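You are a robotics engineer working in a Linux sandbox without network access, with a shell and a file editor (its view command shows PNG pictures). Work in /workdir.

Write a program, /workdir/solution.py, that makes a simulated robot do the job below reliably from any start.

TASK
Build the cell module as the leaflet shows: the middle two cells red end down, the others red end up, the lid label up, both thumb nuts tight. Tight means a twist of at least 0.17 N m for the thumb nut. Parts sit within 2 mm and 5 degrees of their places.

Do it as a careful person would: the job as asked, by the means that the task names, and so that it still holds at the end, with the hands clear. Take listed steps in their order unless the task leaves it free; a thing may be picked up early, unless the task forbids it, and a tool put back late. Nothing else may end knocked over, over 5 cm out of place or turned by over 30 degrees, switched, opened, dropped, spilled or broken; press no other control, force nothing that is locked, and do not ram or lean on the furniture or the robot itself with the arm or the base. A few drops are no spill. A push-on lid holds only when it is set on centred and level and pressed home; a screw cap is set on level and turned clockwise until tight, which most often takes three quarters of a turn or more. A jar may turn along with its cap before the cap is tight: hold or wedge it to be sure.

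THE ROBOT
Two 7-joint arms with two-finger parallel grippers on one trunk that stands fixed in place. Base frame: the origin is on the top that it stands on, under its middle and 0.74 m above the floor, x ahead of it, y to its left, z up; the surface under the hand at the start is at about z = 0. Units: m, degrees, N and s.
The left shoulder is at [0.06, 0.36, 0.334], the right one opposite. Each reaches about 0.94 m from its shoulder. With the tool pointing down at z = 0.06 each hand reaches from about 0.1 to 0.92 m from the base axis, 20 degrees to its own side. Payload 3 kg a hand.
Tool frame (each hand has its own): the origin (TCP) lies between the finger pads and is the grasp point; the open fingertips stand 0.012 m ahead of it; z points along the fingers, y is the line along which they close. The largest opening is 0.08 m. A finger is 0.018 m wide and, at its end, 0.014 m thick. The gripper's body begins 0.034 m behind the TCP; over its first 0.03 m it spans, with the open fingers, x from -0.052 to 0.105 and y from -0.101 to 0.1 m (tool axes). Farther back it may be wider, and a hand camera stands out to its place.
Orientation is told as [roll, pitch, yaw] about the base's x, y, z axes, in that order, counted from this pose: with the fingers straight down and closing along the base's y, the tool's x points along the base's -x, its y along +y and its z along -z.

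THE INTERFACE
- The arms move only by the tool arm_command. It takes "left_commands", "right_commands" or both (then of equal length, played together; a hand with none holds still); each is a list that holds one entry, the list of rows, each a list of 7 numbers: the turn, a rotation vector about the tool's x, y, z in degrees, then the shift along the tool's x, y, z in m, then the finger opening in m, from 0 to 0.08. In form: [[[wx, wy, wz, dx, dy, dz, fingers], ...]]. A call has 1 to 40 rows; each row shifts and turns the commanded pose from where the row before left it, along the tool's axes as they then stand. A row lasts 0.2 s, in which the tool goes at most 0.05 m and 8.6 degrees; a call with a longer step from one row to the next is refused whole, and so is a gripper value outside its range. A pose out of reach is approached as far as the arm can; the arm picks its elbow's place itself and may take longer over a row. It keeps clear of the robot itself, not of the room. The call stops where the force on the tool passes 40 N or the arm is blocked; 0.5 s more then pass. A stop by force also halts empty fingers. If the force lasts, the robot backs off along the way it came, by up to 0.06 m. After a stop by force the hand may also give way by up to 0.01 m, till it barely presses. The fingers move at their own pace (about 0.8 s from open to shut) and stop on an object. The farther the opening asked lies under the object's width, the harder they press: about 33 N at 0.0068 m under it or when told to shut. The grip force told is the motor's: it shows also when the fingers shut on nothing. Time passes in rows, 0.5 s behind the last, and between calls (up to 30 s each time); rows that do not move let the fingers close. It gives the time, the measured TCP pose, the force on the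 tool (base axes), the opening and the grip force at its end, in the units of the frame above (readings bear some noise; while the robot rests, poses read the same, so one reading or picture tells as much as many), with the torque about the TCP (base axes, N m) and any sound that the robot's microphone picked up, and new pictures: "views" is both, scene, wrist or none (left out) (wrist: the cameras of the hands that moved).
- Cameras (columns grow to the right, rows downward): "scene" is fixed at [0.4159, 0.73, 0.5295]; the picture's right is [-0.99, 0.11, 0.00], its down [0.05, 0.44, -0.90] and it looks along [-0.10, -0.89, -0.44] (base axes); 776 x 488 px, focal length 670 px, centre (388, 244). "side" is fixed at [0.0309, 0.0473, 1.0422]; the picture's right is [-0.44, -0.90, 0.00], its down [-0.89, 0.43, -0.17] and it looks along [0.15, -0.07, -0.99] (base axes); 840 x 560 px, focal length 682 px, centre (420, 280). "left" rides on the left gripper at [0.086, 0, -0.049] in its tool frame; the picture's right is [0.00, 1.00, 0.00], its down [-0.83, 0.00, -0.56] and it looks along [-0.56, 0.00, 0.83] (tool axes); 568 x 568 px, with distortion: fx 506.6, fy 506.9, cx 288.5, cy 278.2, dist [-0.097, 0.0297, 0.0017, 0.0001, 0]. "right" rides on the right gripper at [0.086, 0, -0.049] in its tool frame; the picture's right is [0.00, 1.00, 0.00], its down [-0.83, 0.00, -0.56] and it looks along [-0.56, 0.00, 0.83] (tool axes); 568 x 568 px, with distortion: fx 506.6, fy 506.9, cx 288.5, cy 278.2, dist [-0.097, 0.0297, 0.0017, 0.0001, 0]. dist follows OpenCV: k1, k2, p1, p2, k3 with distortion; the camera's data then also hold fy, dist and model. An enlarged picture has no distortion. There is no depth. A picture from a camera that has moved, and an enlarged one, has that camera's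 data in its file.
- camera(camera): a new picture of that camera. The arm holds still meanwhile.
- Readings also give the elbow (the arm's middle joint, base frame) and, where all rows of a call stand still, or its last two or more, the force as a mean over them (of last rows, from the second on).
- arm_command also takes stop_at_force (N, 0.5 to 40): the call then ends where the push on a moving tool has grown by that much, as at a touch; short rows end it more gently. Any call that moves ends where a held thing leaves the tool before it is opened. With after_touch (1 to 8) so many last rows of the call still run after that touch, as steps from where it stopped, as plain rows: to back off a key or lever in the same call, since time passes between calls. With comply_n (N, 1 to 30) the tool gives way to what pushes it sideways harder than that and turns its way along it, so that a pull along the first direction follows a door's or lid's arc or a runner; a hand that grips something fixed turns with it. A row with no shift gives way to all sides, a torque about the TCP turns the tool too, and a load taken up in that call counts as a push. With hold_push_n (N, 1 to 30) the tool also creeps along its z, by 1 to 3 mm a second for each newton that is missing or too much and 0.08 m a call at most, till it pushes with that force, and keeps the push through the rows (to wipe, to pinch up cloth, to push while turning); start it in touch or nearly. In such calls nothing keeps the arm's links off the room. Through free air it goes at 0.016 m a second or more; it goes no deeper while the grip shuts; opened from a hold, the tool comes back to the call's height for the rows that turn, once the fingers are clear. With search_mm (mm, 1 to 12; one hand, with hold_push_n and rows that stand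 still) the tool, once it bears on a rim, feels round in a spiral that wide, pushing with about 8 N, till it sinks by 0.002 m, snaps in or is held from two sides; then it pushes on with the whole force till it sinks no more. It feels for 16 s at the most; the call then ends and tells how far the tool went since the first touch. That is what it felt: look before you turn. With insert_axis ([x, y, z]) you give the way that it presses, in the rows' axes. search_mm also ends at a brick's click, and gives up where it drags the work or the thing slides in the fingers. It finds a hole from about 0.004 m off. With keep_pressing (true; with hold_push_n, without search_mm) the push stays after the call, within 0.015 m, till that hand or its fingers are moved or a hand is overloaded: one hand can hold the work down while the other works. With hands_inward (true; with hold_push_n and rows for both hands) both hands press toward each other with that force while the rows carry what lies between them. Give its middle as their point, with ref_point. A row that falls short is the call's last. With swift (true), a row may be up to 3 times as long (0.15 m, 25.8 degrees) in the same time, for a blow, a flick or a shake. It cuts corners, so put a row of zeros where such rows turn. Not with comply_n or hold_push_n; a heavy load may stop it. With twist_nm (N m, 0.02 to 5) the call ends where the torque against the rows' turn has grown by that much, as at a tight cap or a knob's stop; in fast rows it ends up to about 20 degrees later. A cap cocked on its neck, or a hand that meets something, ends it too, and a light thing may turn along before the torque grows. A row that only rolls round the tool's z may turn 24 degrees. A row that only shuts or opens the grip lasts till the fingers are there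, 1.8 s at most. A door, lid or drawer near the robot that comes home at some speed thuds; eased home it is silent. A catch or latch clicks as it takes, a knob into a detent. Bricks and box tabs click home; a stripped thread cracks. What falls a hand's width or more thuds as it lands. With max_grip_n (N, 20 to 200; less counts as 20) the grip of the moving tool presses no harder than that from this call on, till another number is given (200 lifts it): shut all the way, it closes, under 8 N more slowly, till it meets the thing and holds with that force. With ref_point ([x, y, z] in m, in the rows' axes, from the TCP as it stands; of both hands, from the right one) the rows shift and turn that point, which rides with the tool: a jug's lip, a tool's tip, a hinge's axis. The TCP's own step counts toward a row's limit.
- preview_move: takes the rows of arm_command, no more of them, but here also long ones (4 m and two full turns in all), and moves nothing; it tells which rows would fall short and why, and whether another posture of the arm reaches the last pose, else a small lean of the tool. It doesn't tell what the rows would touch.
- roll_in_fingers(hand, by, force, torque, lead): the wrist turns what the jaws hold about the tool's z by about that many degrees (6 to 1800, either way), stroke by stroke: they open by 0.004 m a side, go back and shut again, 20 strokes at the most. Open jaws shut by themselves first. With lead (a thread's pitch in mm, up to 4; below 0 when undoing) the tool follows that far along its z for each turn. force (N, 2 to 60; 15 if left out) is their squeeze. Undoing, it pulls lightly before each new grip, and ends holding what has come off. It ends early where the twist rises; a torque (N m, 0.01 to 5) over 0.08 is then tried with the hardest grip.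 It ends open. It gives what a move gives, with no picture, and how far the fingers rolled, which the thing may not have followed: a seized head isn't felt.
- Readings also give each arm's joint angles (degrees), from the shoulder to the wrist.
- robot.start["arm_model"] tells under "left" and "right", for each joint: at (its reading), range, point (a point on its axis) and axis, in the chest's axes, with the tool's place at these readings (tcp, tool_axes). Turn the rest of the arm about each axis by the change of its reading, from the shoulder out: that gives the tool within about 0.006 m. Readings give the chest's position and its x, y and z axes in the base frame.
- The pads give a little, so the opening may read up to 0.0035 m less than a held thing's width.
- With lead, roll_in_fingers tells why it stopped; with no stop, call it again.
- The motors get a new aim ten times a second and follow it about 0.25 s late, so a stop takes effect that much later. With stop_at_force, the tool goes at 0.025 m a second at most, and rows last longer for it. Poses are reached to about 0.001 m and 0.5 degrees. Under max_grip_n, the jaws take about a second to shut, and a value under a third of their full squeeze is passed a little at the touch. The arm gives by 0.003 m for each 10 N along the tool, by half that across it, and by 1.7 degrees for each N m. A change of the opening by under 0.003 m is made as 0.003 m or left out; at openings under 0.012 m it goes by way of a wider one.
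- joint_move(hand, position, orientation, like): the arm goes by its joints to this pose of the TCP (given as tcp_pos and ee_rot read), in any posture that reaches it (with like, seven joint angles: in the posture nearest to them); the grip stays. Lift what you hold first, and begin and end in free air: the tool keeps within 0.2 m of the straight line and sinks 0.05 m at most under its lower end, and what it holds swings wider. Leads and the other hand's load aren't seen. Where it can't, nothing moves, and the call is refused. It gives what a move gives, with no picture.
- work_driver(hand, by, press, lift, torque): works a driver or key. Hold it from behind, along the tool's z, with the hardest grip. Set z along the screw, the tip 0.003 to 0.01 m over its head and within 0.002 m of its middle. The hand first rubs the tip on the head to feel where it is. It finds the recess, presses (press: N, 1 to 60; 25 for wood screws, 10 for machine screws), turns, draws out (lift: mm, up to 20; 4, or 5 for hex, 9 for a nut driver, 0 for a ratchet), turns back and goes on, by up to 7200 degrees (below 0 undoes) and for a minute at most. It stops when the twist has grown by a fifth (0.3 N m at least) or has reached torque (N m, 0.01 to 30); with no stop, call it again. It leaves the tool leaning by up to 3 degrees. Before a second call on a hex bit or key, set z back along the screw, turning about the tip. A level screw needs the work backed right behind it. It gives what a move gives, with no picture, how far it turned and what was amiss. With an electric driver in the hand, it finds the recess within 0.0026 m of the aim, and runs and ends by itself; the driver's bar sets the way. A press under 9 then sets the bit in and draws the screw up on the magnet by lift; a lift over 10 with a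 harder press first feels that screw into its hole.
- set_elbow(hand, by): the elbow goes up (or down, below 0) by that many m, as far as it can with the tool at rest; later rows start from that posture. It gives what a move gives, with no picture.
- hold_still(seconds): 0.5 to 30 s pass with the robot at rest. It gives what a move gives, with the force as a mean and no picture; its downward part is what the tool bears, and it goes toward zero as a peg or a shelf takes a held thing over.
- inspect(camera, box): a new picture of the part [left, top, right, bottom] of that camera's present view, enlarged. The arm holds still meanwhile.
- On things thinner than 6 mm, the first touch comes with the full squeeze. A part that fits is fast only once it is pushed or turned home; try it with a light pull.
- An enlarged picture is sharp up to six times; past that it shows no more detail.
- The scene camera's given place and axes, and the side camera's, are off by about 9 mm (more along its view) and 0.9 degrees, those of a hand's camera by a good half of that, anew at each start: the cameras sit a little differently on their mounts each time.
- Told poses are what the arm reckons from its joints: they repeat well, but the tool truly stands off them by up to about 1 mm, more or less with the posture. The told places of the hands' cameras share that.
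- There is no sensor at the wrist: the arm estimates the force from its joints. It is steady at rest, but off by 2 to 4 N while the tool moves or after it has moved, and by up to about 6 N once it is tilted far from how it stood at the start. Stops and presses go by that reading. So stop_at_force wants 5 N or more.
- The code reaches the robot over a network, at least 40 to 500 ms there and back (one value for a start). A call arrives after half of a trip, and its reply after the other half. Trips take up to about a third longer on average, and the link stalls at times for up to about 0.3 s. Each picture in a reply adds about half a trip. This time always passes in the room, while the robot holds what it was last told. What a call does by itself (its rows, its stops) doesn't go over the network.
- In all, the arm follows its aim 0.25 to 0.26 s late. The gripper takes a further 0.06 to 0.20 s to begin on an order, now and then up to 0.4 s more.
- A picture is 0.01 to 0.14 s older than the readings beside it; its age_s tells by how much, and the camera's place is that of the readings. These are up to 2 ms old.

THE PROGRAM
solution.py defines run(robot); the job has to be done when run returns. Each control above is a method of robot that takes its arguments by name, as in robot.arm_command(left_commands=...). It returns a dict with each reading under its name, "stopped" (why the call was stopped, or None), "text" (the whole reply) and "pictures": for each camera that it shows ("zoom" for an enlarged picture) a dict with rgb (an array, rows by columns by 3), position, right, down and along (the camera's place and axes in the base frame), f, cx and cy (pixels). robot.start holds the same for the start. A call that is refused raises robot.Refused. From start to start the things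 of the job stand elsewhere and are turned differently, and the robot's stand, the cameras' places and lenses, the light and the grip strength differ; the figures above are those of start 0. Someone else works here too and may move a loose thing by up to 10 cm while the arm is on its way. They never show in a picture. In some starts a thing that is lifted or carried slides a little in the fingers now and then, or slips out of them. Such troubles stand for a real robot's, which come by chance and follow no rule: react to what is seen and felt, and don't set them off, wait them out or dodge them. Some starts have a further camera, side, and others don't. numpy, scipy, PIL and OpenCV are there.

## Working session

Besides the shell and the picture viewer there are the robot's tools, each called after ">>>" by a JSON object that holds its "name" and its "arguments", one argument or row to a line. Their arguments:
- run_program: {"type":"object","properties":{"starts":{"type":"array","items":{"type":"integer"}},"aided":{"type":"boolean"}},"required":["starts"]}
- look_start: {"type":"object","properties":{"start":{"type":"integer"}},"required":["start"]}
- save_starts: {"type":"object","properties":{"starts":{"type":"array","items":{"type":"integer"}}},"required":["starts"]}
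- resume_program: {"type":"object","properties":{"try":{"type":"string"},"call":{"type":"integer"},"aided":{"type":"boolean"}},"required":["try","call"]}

Start 0 reads:
clock: 0.0
left_tcp_pos: [0.5979, 0.1951, 0.2593]
left_ee_rot: [0.0, 0.0, 0.0]
left_ft_force: [0.0, 0.0, 0.0]
left_torque: [0.0, 0.0, 0.0]
left_opening: 0.0801
left_grip_force: 0.0
left_joint angles: [11.9, 7.2, 5.3, 120.8, -0.8, 52.0, 17.7]
left_elbow: [0.1768, 0.3279, 0.6369]
right_tcp_pos: [0.5455, -0.3527, 0.3068]
right_ee_rot: [0.0, 0.1, 0.0]
right_ft_force: [0.0, 0.0, 0.0]
right_torque: [0.0, 0.0, 0.0]
right_opening: 0.0801
right_grip_force: 0.0
right_joint angles: [0.9, -8.9, 0.0, 132.7, 0.0, 56.2, 0.9]
right_elbow: [0.093, -0.36, 0.659]
chest position: [-0.0001, -0.0001, 0.334]
chest axes: [[1.0, 0.0, 0.0], [0.0, 1.0, 0.0], [0.0, 0.0, 1.0]]
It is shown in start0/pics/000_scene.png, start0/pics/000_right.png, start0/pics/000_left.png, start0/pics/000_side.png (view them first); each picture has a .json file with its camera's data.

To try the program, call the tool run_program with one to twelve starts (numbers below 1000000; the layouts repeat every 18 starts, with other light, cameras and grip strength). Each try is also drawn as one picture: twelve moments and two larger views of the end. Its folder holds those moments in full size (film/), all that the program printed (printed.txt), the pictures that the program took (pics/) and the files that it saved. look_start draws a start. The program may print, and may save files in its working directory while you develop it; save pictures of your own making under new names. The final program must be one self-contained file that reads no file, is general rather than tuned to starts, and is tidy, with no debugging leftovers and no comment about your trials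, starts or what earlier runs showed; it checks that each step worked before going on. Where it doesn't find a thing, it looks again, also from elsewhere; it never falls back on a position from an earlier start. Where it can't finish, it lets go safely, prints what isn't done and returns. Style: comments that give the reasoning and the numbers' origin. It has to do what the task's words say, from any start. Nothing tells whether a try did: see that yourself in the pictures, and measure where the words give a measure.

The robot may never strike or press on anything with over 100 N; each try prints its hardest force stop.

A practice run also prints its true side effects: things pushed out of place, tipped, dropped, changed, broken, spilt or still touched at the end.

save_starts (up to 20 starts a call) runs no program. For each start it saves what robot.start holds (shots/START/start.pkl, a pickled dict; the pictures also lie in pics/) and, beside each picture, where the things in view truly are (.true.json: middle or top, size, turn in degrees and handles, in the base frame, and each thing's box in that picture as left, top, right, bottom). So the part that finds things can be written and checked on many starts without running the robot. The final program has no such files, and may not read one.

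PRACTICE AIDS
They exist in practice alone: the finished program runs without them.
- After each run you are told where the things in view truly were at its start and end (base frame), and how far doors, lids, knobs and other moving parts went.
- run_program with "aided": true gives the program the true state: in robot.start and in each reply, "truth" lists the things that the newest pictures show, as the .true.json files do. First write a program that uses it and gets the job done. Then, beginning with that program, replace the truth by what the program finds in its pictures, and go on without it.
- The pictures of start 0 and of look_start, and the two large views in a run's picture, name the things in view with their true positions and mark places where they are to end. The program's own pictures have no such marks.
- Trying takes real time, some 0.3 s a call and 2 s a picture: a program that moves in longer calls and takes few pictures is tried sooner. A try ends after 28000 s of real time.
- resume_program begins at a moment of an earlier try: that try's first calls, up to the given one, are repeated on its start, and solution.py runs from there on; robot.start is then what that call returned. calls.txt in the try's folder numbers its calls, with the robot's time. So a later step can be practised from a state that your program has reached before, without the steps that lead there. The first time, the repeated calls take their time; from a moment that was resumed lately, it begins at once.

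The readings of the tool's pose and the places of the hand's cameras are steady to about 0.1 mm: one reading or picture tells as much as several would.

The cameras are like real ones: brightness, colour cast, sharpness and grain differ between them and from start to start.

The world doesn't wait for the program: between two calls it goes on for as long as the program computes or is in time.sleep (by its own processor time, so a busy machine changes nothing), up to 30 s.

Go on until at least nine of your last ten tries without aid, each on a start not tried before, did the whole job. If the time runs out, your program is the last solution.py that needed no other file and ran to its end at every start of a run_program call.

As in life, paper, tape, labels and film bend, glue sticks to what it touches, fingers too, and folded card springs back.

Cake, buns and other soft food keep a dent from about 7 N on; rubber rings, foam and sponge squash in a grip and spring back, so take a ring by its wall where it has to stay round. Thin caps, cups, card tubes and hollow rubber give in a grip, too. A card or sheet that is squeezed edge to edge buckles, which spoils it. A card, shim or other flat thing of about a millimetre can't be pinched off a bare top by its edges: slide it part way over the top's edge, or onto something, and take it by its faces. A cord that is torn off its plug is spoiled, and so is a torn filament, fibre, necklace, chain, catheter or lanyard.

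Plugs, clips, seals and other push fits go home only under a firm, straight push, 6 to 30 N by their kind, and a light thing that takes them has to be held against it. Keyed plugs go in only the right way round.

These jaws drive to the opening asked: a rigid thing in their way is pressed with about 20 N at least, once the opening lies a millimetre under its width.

```bash
cd /workdir; ls -laR . | head -60; cat start0/pics/*.json; nproc; free -g; python3 -c "import cv2, numpy, scipy; print(cv2.__version__, numpy.__version__, scipy.__version__)"; pip list 2>/dev/null
```

```text
.:
total 16
drwxr-xr-x  4 agent agent 4096 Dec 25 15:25 .
drwxr-xr-x 22 root  root  4096 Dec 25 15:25 ..
drwxr-xr-x  2 agent agent 4096 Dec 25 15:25 pics
drwxr-xr-x  3 agent agent 4096 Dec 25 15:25 start0

./pics:
total 8
drwxr-xr-x 2 agent agent 4096 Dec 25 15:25 .
drwxr-xr-x 4 agent agent 4096 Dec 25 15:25 ..

./start0:
total 12
drwxr-xr-x 3 agent agent 4096 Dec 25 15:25 .
drwxr-xr-x 4 agent agent 4096 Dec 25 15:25 ..
drwxr-xr-x 2 agent agent 4096 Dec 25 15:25 pics

./start0/pics:
total 2000
drwxr-xr-x 2 agent agent   4096 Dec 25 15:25 .
drwxr-xr-x 3 agent agent   4096 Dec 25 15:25 ..
-rw-r--r-- 1 agent agent    270 Jan  1  1970 000_left.json
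-rw-r--r-- 1 agent agent 433678 Jan  1  1970 000_left.png
-rw-r--r-- 1 agent agent    271 Jan  1  1970 000_right.json
-rw-r--r-- 1 agent agent 337049 Jan  1  1970 000_right.png
-rw-r--r-- 1 agent agent    195 Jan  1  1970 000_scene.json
-rw-r--r-- 1 agent agent 597157 Jan  1  1970 000_scene.png
-rw-r--r-- 1 agent agent    199 Jan  1  1970 000_side.json
-rw-r--r-- 1 agent agent 647888 Jan  1  1970 000_side.png
{"position": [0.5111, 0.194, 0.3081], "right": [-0.0022, 1.0, -0.0007], "down": [0.826, 0.0022, 0.5636], "along": [0.5636, 0.0006, -0.826], "f": 506.6, "cx": 288.5, "cy": 278.2, "fy": 506.9, "dist": [-0.097, 0.0297, 0.0017, 0.0001, 0], "model": "radial", "age_s": 0.035}{"position": [0.4601, -0.3538, 0.3553], "right": [-0.0006, 1.0, -0.0], "down": [0.8269, 0.0004, 0.5624], "along": [0.5624, 0.0003, -0.8268], "f": 506.6, "cx": 288.5, "cy": 278.2, "fy": 506.9, "dist": [-0.097, 0.0297, 0.0017, 0.0001, 0], "model": "radial", "age_s": 0.049}{"position": [0.4159, 0.73, 0.5295], "right": [-0.9941, 0.1089, 0.0], "down": [0.0481, 0.4393, -0.897], "along": [-0.0977, -0.8917, -0.4419], "f": 670.4, "cx": 388.0, "cy": 244.0, "age_s": 0.082}{"position": [0.0309, 0.0473, 1.0422], "right": [-0.4363, -0.8998, 0.0], "down": [-0.8873, 0.4303, -0.1659], "along": [0.1493, -0.0724, -0.9861], "f": 682.1, "cx": 420.0, "cy": 280.0, "age_s": 0.071}2
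               total        used        free      shared  buff/cache   available
Mem:               3           0           3           0           0           3
Swap:              0           0           0
4.12.0 2.3.5 1.16.1
```

View /workdir/start0/pics/000_scene.png

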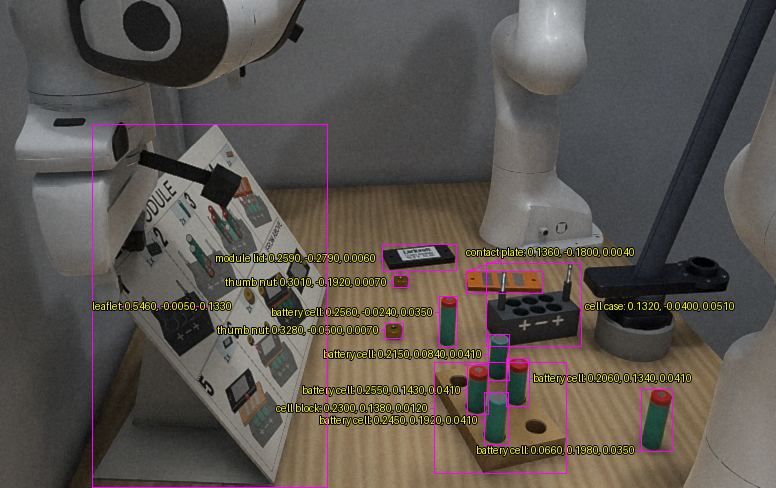

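View /workdir/start0/pics/000_side.png

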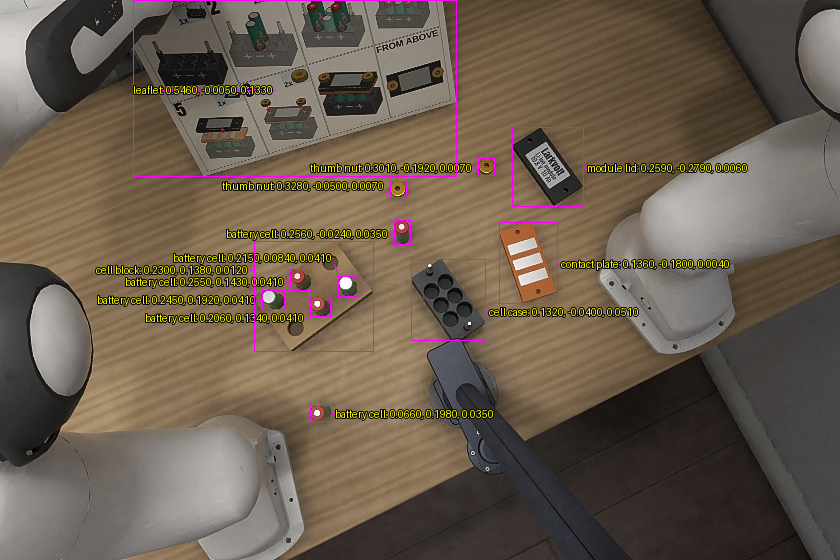

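View /workdir/start0/pics/000_left.png

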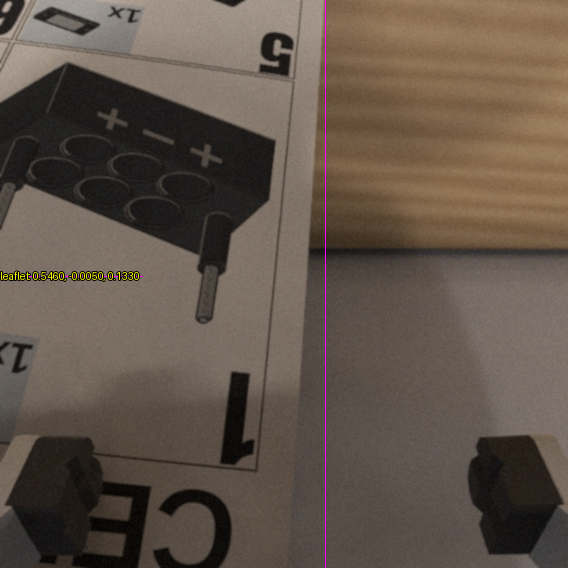

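View /workdir/start0/pics/000_right.png

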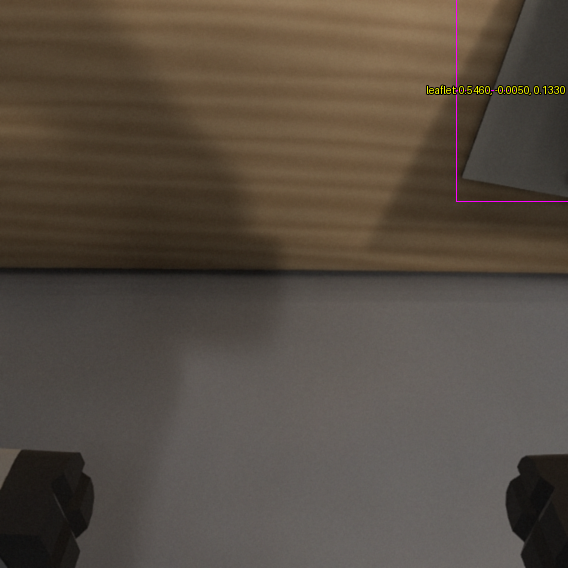

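>>> {"name": "save_starts", "arguments": {
  "starts": [0,1,2,3,4,5,6,7,8,9,10,11,12,13,14,15,16,17]
}}

```text
shots/0: start.pkl, pics/000_scene.true.json, pics/000_right.true.json, pics/000_left.true.json, pics/000_side.true.json
shots/1: start.pkl, pics/000_scene.true.json, pics/000_right.true.json, pics/000_left.true.json, pics/000_side.true.json
shots/2: start.pkl, pics/000_scene.true.json, pics/000_right.true.json, pics/000_left.true.json, pics/000_side.true.json
shots/3: start.pkl, pics/000_scene.true.json, pics/000_right.true.json, pics/000_left.true.json, pics/000_side.true.json
shots/4: start.pkl, pics/000_scene.true.json, pics/000_right.true.json, pics/000_left.true.json, pics/000_side.true.json
shots/5: start.pkl, pics/000_scene.true.json, pics/000_right.true.json, pics/000_left.true.json, pics/000_side.true.json
shots/6: start.pkl, pics/000_scene.true.json, pics/000_right.true.json, pics/000_left.true.json, pics/000_side.true.json
shots/7: start.pkl, pics/000_scene.true.json, pics/000_right.true.json, pics/000_left.true.json, pics/000_side.true.json
shots/8: start.pkl, pics/000_scene.true.json, pics/000_right.true.json, pics/000_left.true.json, pics/000_side.true.json
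shots/9: start.pkl, pics/000_scene.true.json, pics/000_right.true.json, pics/000_left.true.json, pics/000_side.true.json
shots/10: start.pkl, pics/000_scene.true.json, pics/000_right.true.json, pics/000_left.true.json, pics/000_side.true.json
shots/11: start.pkl, pics/000_scene.true.json, pics/000_right.true.json, pics/000_left.true.json, pics/000_side.true.json
shots/12: start.pkl, pics/000_scene.true.json, pics/000_right.true.json, pics/000_left.true.json, pics/000_side.true.json
shots/13: start.pkl, pics/000_scene.true.json, pics/000_right.true.json, pics/000_left.true.json, pics/000_side.true.json
shots/14: start.pkl, pics/000_scene.true.json, pics/000_right.true.json, pics/000_left.true.json, pics/000_side.true.json
shots/15: start.pkl, pics/000_scene.true.json, pics/000_right.true.json, pics/000_left.true.json, pics/000_side.true.json
shots/16: start.pkl, pics/000_scene.true.json, pics/000_right.true.json, pics/000_left.true.json, pics/000_side.true.json
shots/17: start.pkl, pics/000_scene.true.json, pics/000_right.true.json, pics/000_left.true.json, pics/000_side.true.json
```

```bash
cd /workdir; ls shots/0 shots/0/pics; cat shots/0/pics/000_side.true.json; echo; python3 -c "
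import pickle
s=pickle.load(open('shots/0/start.pkl','rb'))
for k,v in s.items():
    if k=='pictures':
        for c,p in v.items(): print(c,{a:(b if a!='rgb' else b.shape) for a,b in p.items()})
    else: print(k,':',v)
"
```

```text
shots/0:
pics
start.pkl

shots/0/pics:
000_left.json
000_left.png
000_left.true.json
000_right.json
000_right.png
000_right.true.json
000_scene.json
000_scene.png
000_scene.true.json
000_side.json
000_side.png
000_side.true.json
{"time_s": 0.0, "things": [{"name": "cell case", "centre": [0.132, -0.04, 0.051], "size": [0.116, 0.054, 0.103], "yaw": 8.0, "tilt": 0, "foot_top_z": [0.0, 0.103], "box": [411, 259, 485, 340]}, {"name": "battery cell", "centre": [0.066, 0.198, 0.035], "size": [0.021, 0.021, 0.07], "yaw": 142.0, "tilt": 0, "foot_top_z": [0.0, 0.07], "box": [310, 405, 331, 421]}, {"name": "battery cell", "centre": [0.206, 0.134, 0.041], "size": [0.021, 0.021, 0.07], "yaw": -79.0, "tilt": 0, "foot_top_z": [0.006, 0.076], "box": [310, 297, 330, 316]}, {"name": "battery cell", "centre": [0.245, 0.192, 0.041], "size": [0.021, 0.021, 0.07], "yaw": -79.0, "tilt": 180, "foot_top_z": [0.006, 0.076], "box": [262, 290, 284, 309]}, {"name": "battery cell", "centre": [0.215, 0.084, 0.041], "size": [0.021, 0.021, 0.07], "yaw": -79.0, "tilt": 180, "foot_top_z": [0.006, 0.076], "box": [338, 276, 357, 296]}, {"name": "battery cell", "centre": [0.255, 0.143, 0.041], "size": [0.021, 0.021, 0.07], "yaw": -79.0, "tilt": 0, "foot_top_z": [0.006, 0.076], "box": [290, 269, 311, 290]}, {"name": "battery cell", "centre": [0.256, -0.024, 0.035], "size": [0.021, 0.021, 0.07], "yaw": 134.0, "tilt": 0, "foot_top_z": [0.0, 0.07], "box": [394, 220, 410, 244]}, {"name": "contact plate", "centre": [0.136, -0.18, 0.004], "size": [0.116, 0.054, 0.008], "yaw": -8.0, "tilt":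 0, "foot_top_z": [0.0, 0.008], "box": [499, 222, 557, 303]}, {"name": "module lid", "centre": [0.259, -0.279, 0.006], "size": [0.116, 0.054, 0.012], "yaw": -173.0, "tilt": 0, "foot_top_z": [0.0, 0.012], "box": [512, 127, 583, 206]}, {"name": "thumb nut", "centre": [0.301, -0.192, 0.007], "size": [0.025, 0.025, 0.013], "yaw": -126.0, "tilt": 0, "foot_top_z": [0.0, 0.013], "box": [478, 158, 494, 175]}, {"name": "thumb nut", "centre": [0.328, -0.05, 0.007], "size": [0.025, 0.025, 0.013], "yaw": -87.0, "tilt": 0, "foot_top_z": [0.0, 0.013], "box": [390, 181, 406, 197]}, {"name": "leaflet", "centre": [0.546, -0.005, 0.133], "size": [0.42, 0.193, 0.265], "yaw": -99.0, "tilt": 0, "foot_top_z": [0.0, 0.265], "box": [133, 0, 456, 176]}, {"name": "cell block", "centre": [0.23, 0.138, 0.012], "size": [0.15, 0.096, 0.024], "yaw": -79.0, "tilt": 0, "foot_top_z": [0.0, 0.024], "box": [254, 241, 373, 351]}]}
stopped : None
text : clock: 0.0
left_tcp_pos: [0.5979, 0.1951, 0.2593]
left_ee_rot: [0.0, 0.0, 0.0]
left_ft_force: [0.0, 0.0, 0.0]
left_torque: [0.0, 0.0, 0.0]
left_opening: 0.0801
left_grip_force: 0.0
left_joint angles: [11.9, 7.2, 5.3, 120.8, -0.8, 52.0, 17.7]
left_elbow: [0.1768, 0.3279, 0.6369]
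right_tcp_pos: [0.5455, -0.3527, 0.3068]
right_ee_rot: [0.0, 0.1, 0.0]
right_ft_force: [0.0, 0.0, 0.0]
right_torque: [0.0, 0.0, 0.0]
right_opening: 0.0801
right_grip_force: 0.0
right_joint angles: [0.9, -8.9, 0.0, 132.7, 0.0, 56.2, 0.9]
right_elbow: [0.093, -0.36, 0.659]
chest position: [-0.0001, -0.0001, 0.334]
chest axes: [[1.0, 0.0, 0.0], [0.0, 1.0, 0.0], [0.0, 0.0, 1.0]]
clock : 0.0
left_tcp_pos : [0.5979, 0.1951, 0.2593]
left_ee_rot : [0.0, 0.0, 0.0]
left_ft_force : [0.0, 0.0, 0.0]
left_torque : [0.0, 0.0, 0.0]
left_opening : 0.0801
left_grip_force : 0.0
left_joint angles : [11.9, 7.2, 5.3, 120.8, -0.8, 52.0, 17.7]
left_elbow : [0.1768, 0.3279, 0.6369]
right_tcp_pos : [0.5455, -0.3527, 0.3068]
right_ee_rot : [0.0, 0.1, 0.0]
right_ft_force : [0.0, 0.0, 0.0]
right_torque : [0.0, 0.0, 0.0]
right_opening : 0.0801
right_grip_force : 0.0
right_joint angles : [0.9, -8.9, 0.0, 132.7, 0.0, 56.2, 0.9]
right_elbow : [0.093, -0.36, 0.659]
chest position : [-0.0001, -0.0001, 0.334]
chest axes : [[1.0, 0.0, 0.0], [0.0, 1.0, 0.0], [0.0, 0.0, 1.0]]
scene {'position': array([0.4159, 0.73  , 0.5295]), 'right': array([-0.9941,  0.1089,  0.    ]), 'down': array([ 0.0481,  0.4393, -0.897 ]), 'along': array([-0.0977, -0.8917, -0.4419]), 'f': 670.4, 'cx': 388.0, 'cy': 244.0, 'age_s': 0.082, 'rgb': (488, 776, 3)}
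right {'position': array([ 0.4601, -0.3538,  0.3553]), 'right': array([-6.e-04,  1.e+00, -0.e+00]), 'down': array([8.269e-01, 4.000e-04, 5.624e-01]), 'along': array([ 5.624e-01,  3.000e-04, -8.268e-01]), 'f': 506.6, 'cx': 288.5, 'cy': 278.2, 'fy': 506.9, 'dist': array([-0.097 ,  0.0297,  0.0017,  0.0001,  0.    ]), 'model': 'radial', 'age_s': 0.049, 'rgb': (568, 568, 3)}
left {'position': array([0.5111, 0.194 , 0.3081]), 'right': array([-2.2e-03,  1.0e+00, -7.0e-04]), 'down': array([0.826 , 0.0022, 0.5636]), 'along': array([ 5.636e-01,  6.000e-04, -8.260e-01]), 'f': 506.6, 'cx': 288.5, 'cy': 278.2, 'fy': 506.9, 'dist': array([-0.097 ,  0.0297,  0.0017,  0.0001,  0.    ]), 'model': 'radial', 'age_s': 0.035, 'rgb': (568, 568, 3)}
side {'position': array([0.0309, 0.0473, 1.0422]), 'right': array([-0.4363, -0.8998,  0.    ]), 'down': array([-0.8873,  0.4303, -0.1659]), 'along': array([ 0.1493, -0.0724, -0.9861]), 'f': 682.1, 'cx': 420.0, 'cy': 280.0, 'age_s': 0.071, 'rgb': (560, 840, 3)}
arm_model : {'left': {'at': [11.89, 7.18, 5.29, 120.81, -0.81, 52.01, 17.67], 'range': [[-164.0, 164.0], [-99.0, 99.0], [-164.0, 164.0], [6.0, 174.0], [-164.0, 164.0], [-33.0, 179.0], [-209.0, 119.0]], 'point': [[0.06, 0.36, 0.0], [0.06, 0.36, 0.0], [0.0987, 0.3519, 0.3136], [0.1769, 0.3276, 0.3033], [0.5141, 0.2216, 0.1321], [0.5141, 0.2216, 0.1321], [0.598, 0.1949, 0.0252]], 'axis': [[0.0, 0.0, -1.0], [0.2061, 0.9785, 0.0], [-0.1224, 0.0258, -0.9922], [0.2946, 0.9555, -0.0115], [-0.7514, 0.2391, 0.6151], [0.3029, 0.953, -0.0004], [-0.0004, 0.0006, 1.0]], 'slides': [False, False, False, False, False, False, False], 'tcp': [0.598, 0.1948, -0.0748], 'tool_axes': [[-1.0, -0.0007, -0.0004], [-0.0007, 1.0, -0.0006], [0.0004, -0.0006, -1.0]]}, 'right': {'at': [0.9, -8.88, -0.04, 132.7, -0.01, 56.23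, 0.9], 'range': [[-164.0, 164.0], [-99.0, 99.0], [-164.0, 164.0], [6.0, 174.0], [-164.0, 164.0], [-33.0, 179.0], [-209.0, 119.0]], 'point': [[0.06, -0.36, 0.0], [0.06, -0.36, 0.0], [0.0112, -0.3608, 0.3123], [0.0927, -0.3595, 0.325], [0.4576, -0.3541, 0.1798], [0.4576, -0.3541, 0.1798], [0.5455, -0.3527, 0.0727]], 'axis': [[0.0, 0.0, 1.0], [-0.0156, 0.9999, 0.0], [-0.1543, -0.0024, 0.988], [-0.015, 0.9999, 0.0001], [0.8307, 0.0125, -0.5566], [-0.0151, 0.9999, -0.0001], [-0.0009, -0.0001, -1.0]], 'slides': [False, False, False, False, False, False, False], 'tcp': [0.5454, -0.3527, -0.0273], 'tool_axes': [[-1.0, 0.0006, 0.0009], [0.0006, 1.0, -0.0001], [-0.0009, -0.0001, -1.0]]}}
```

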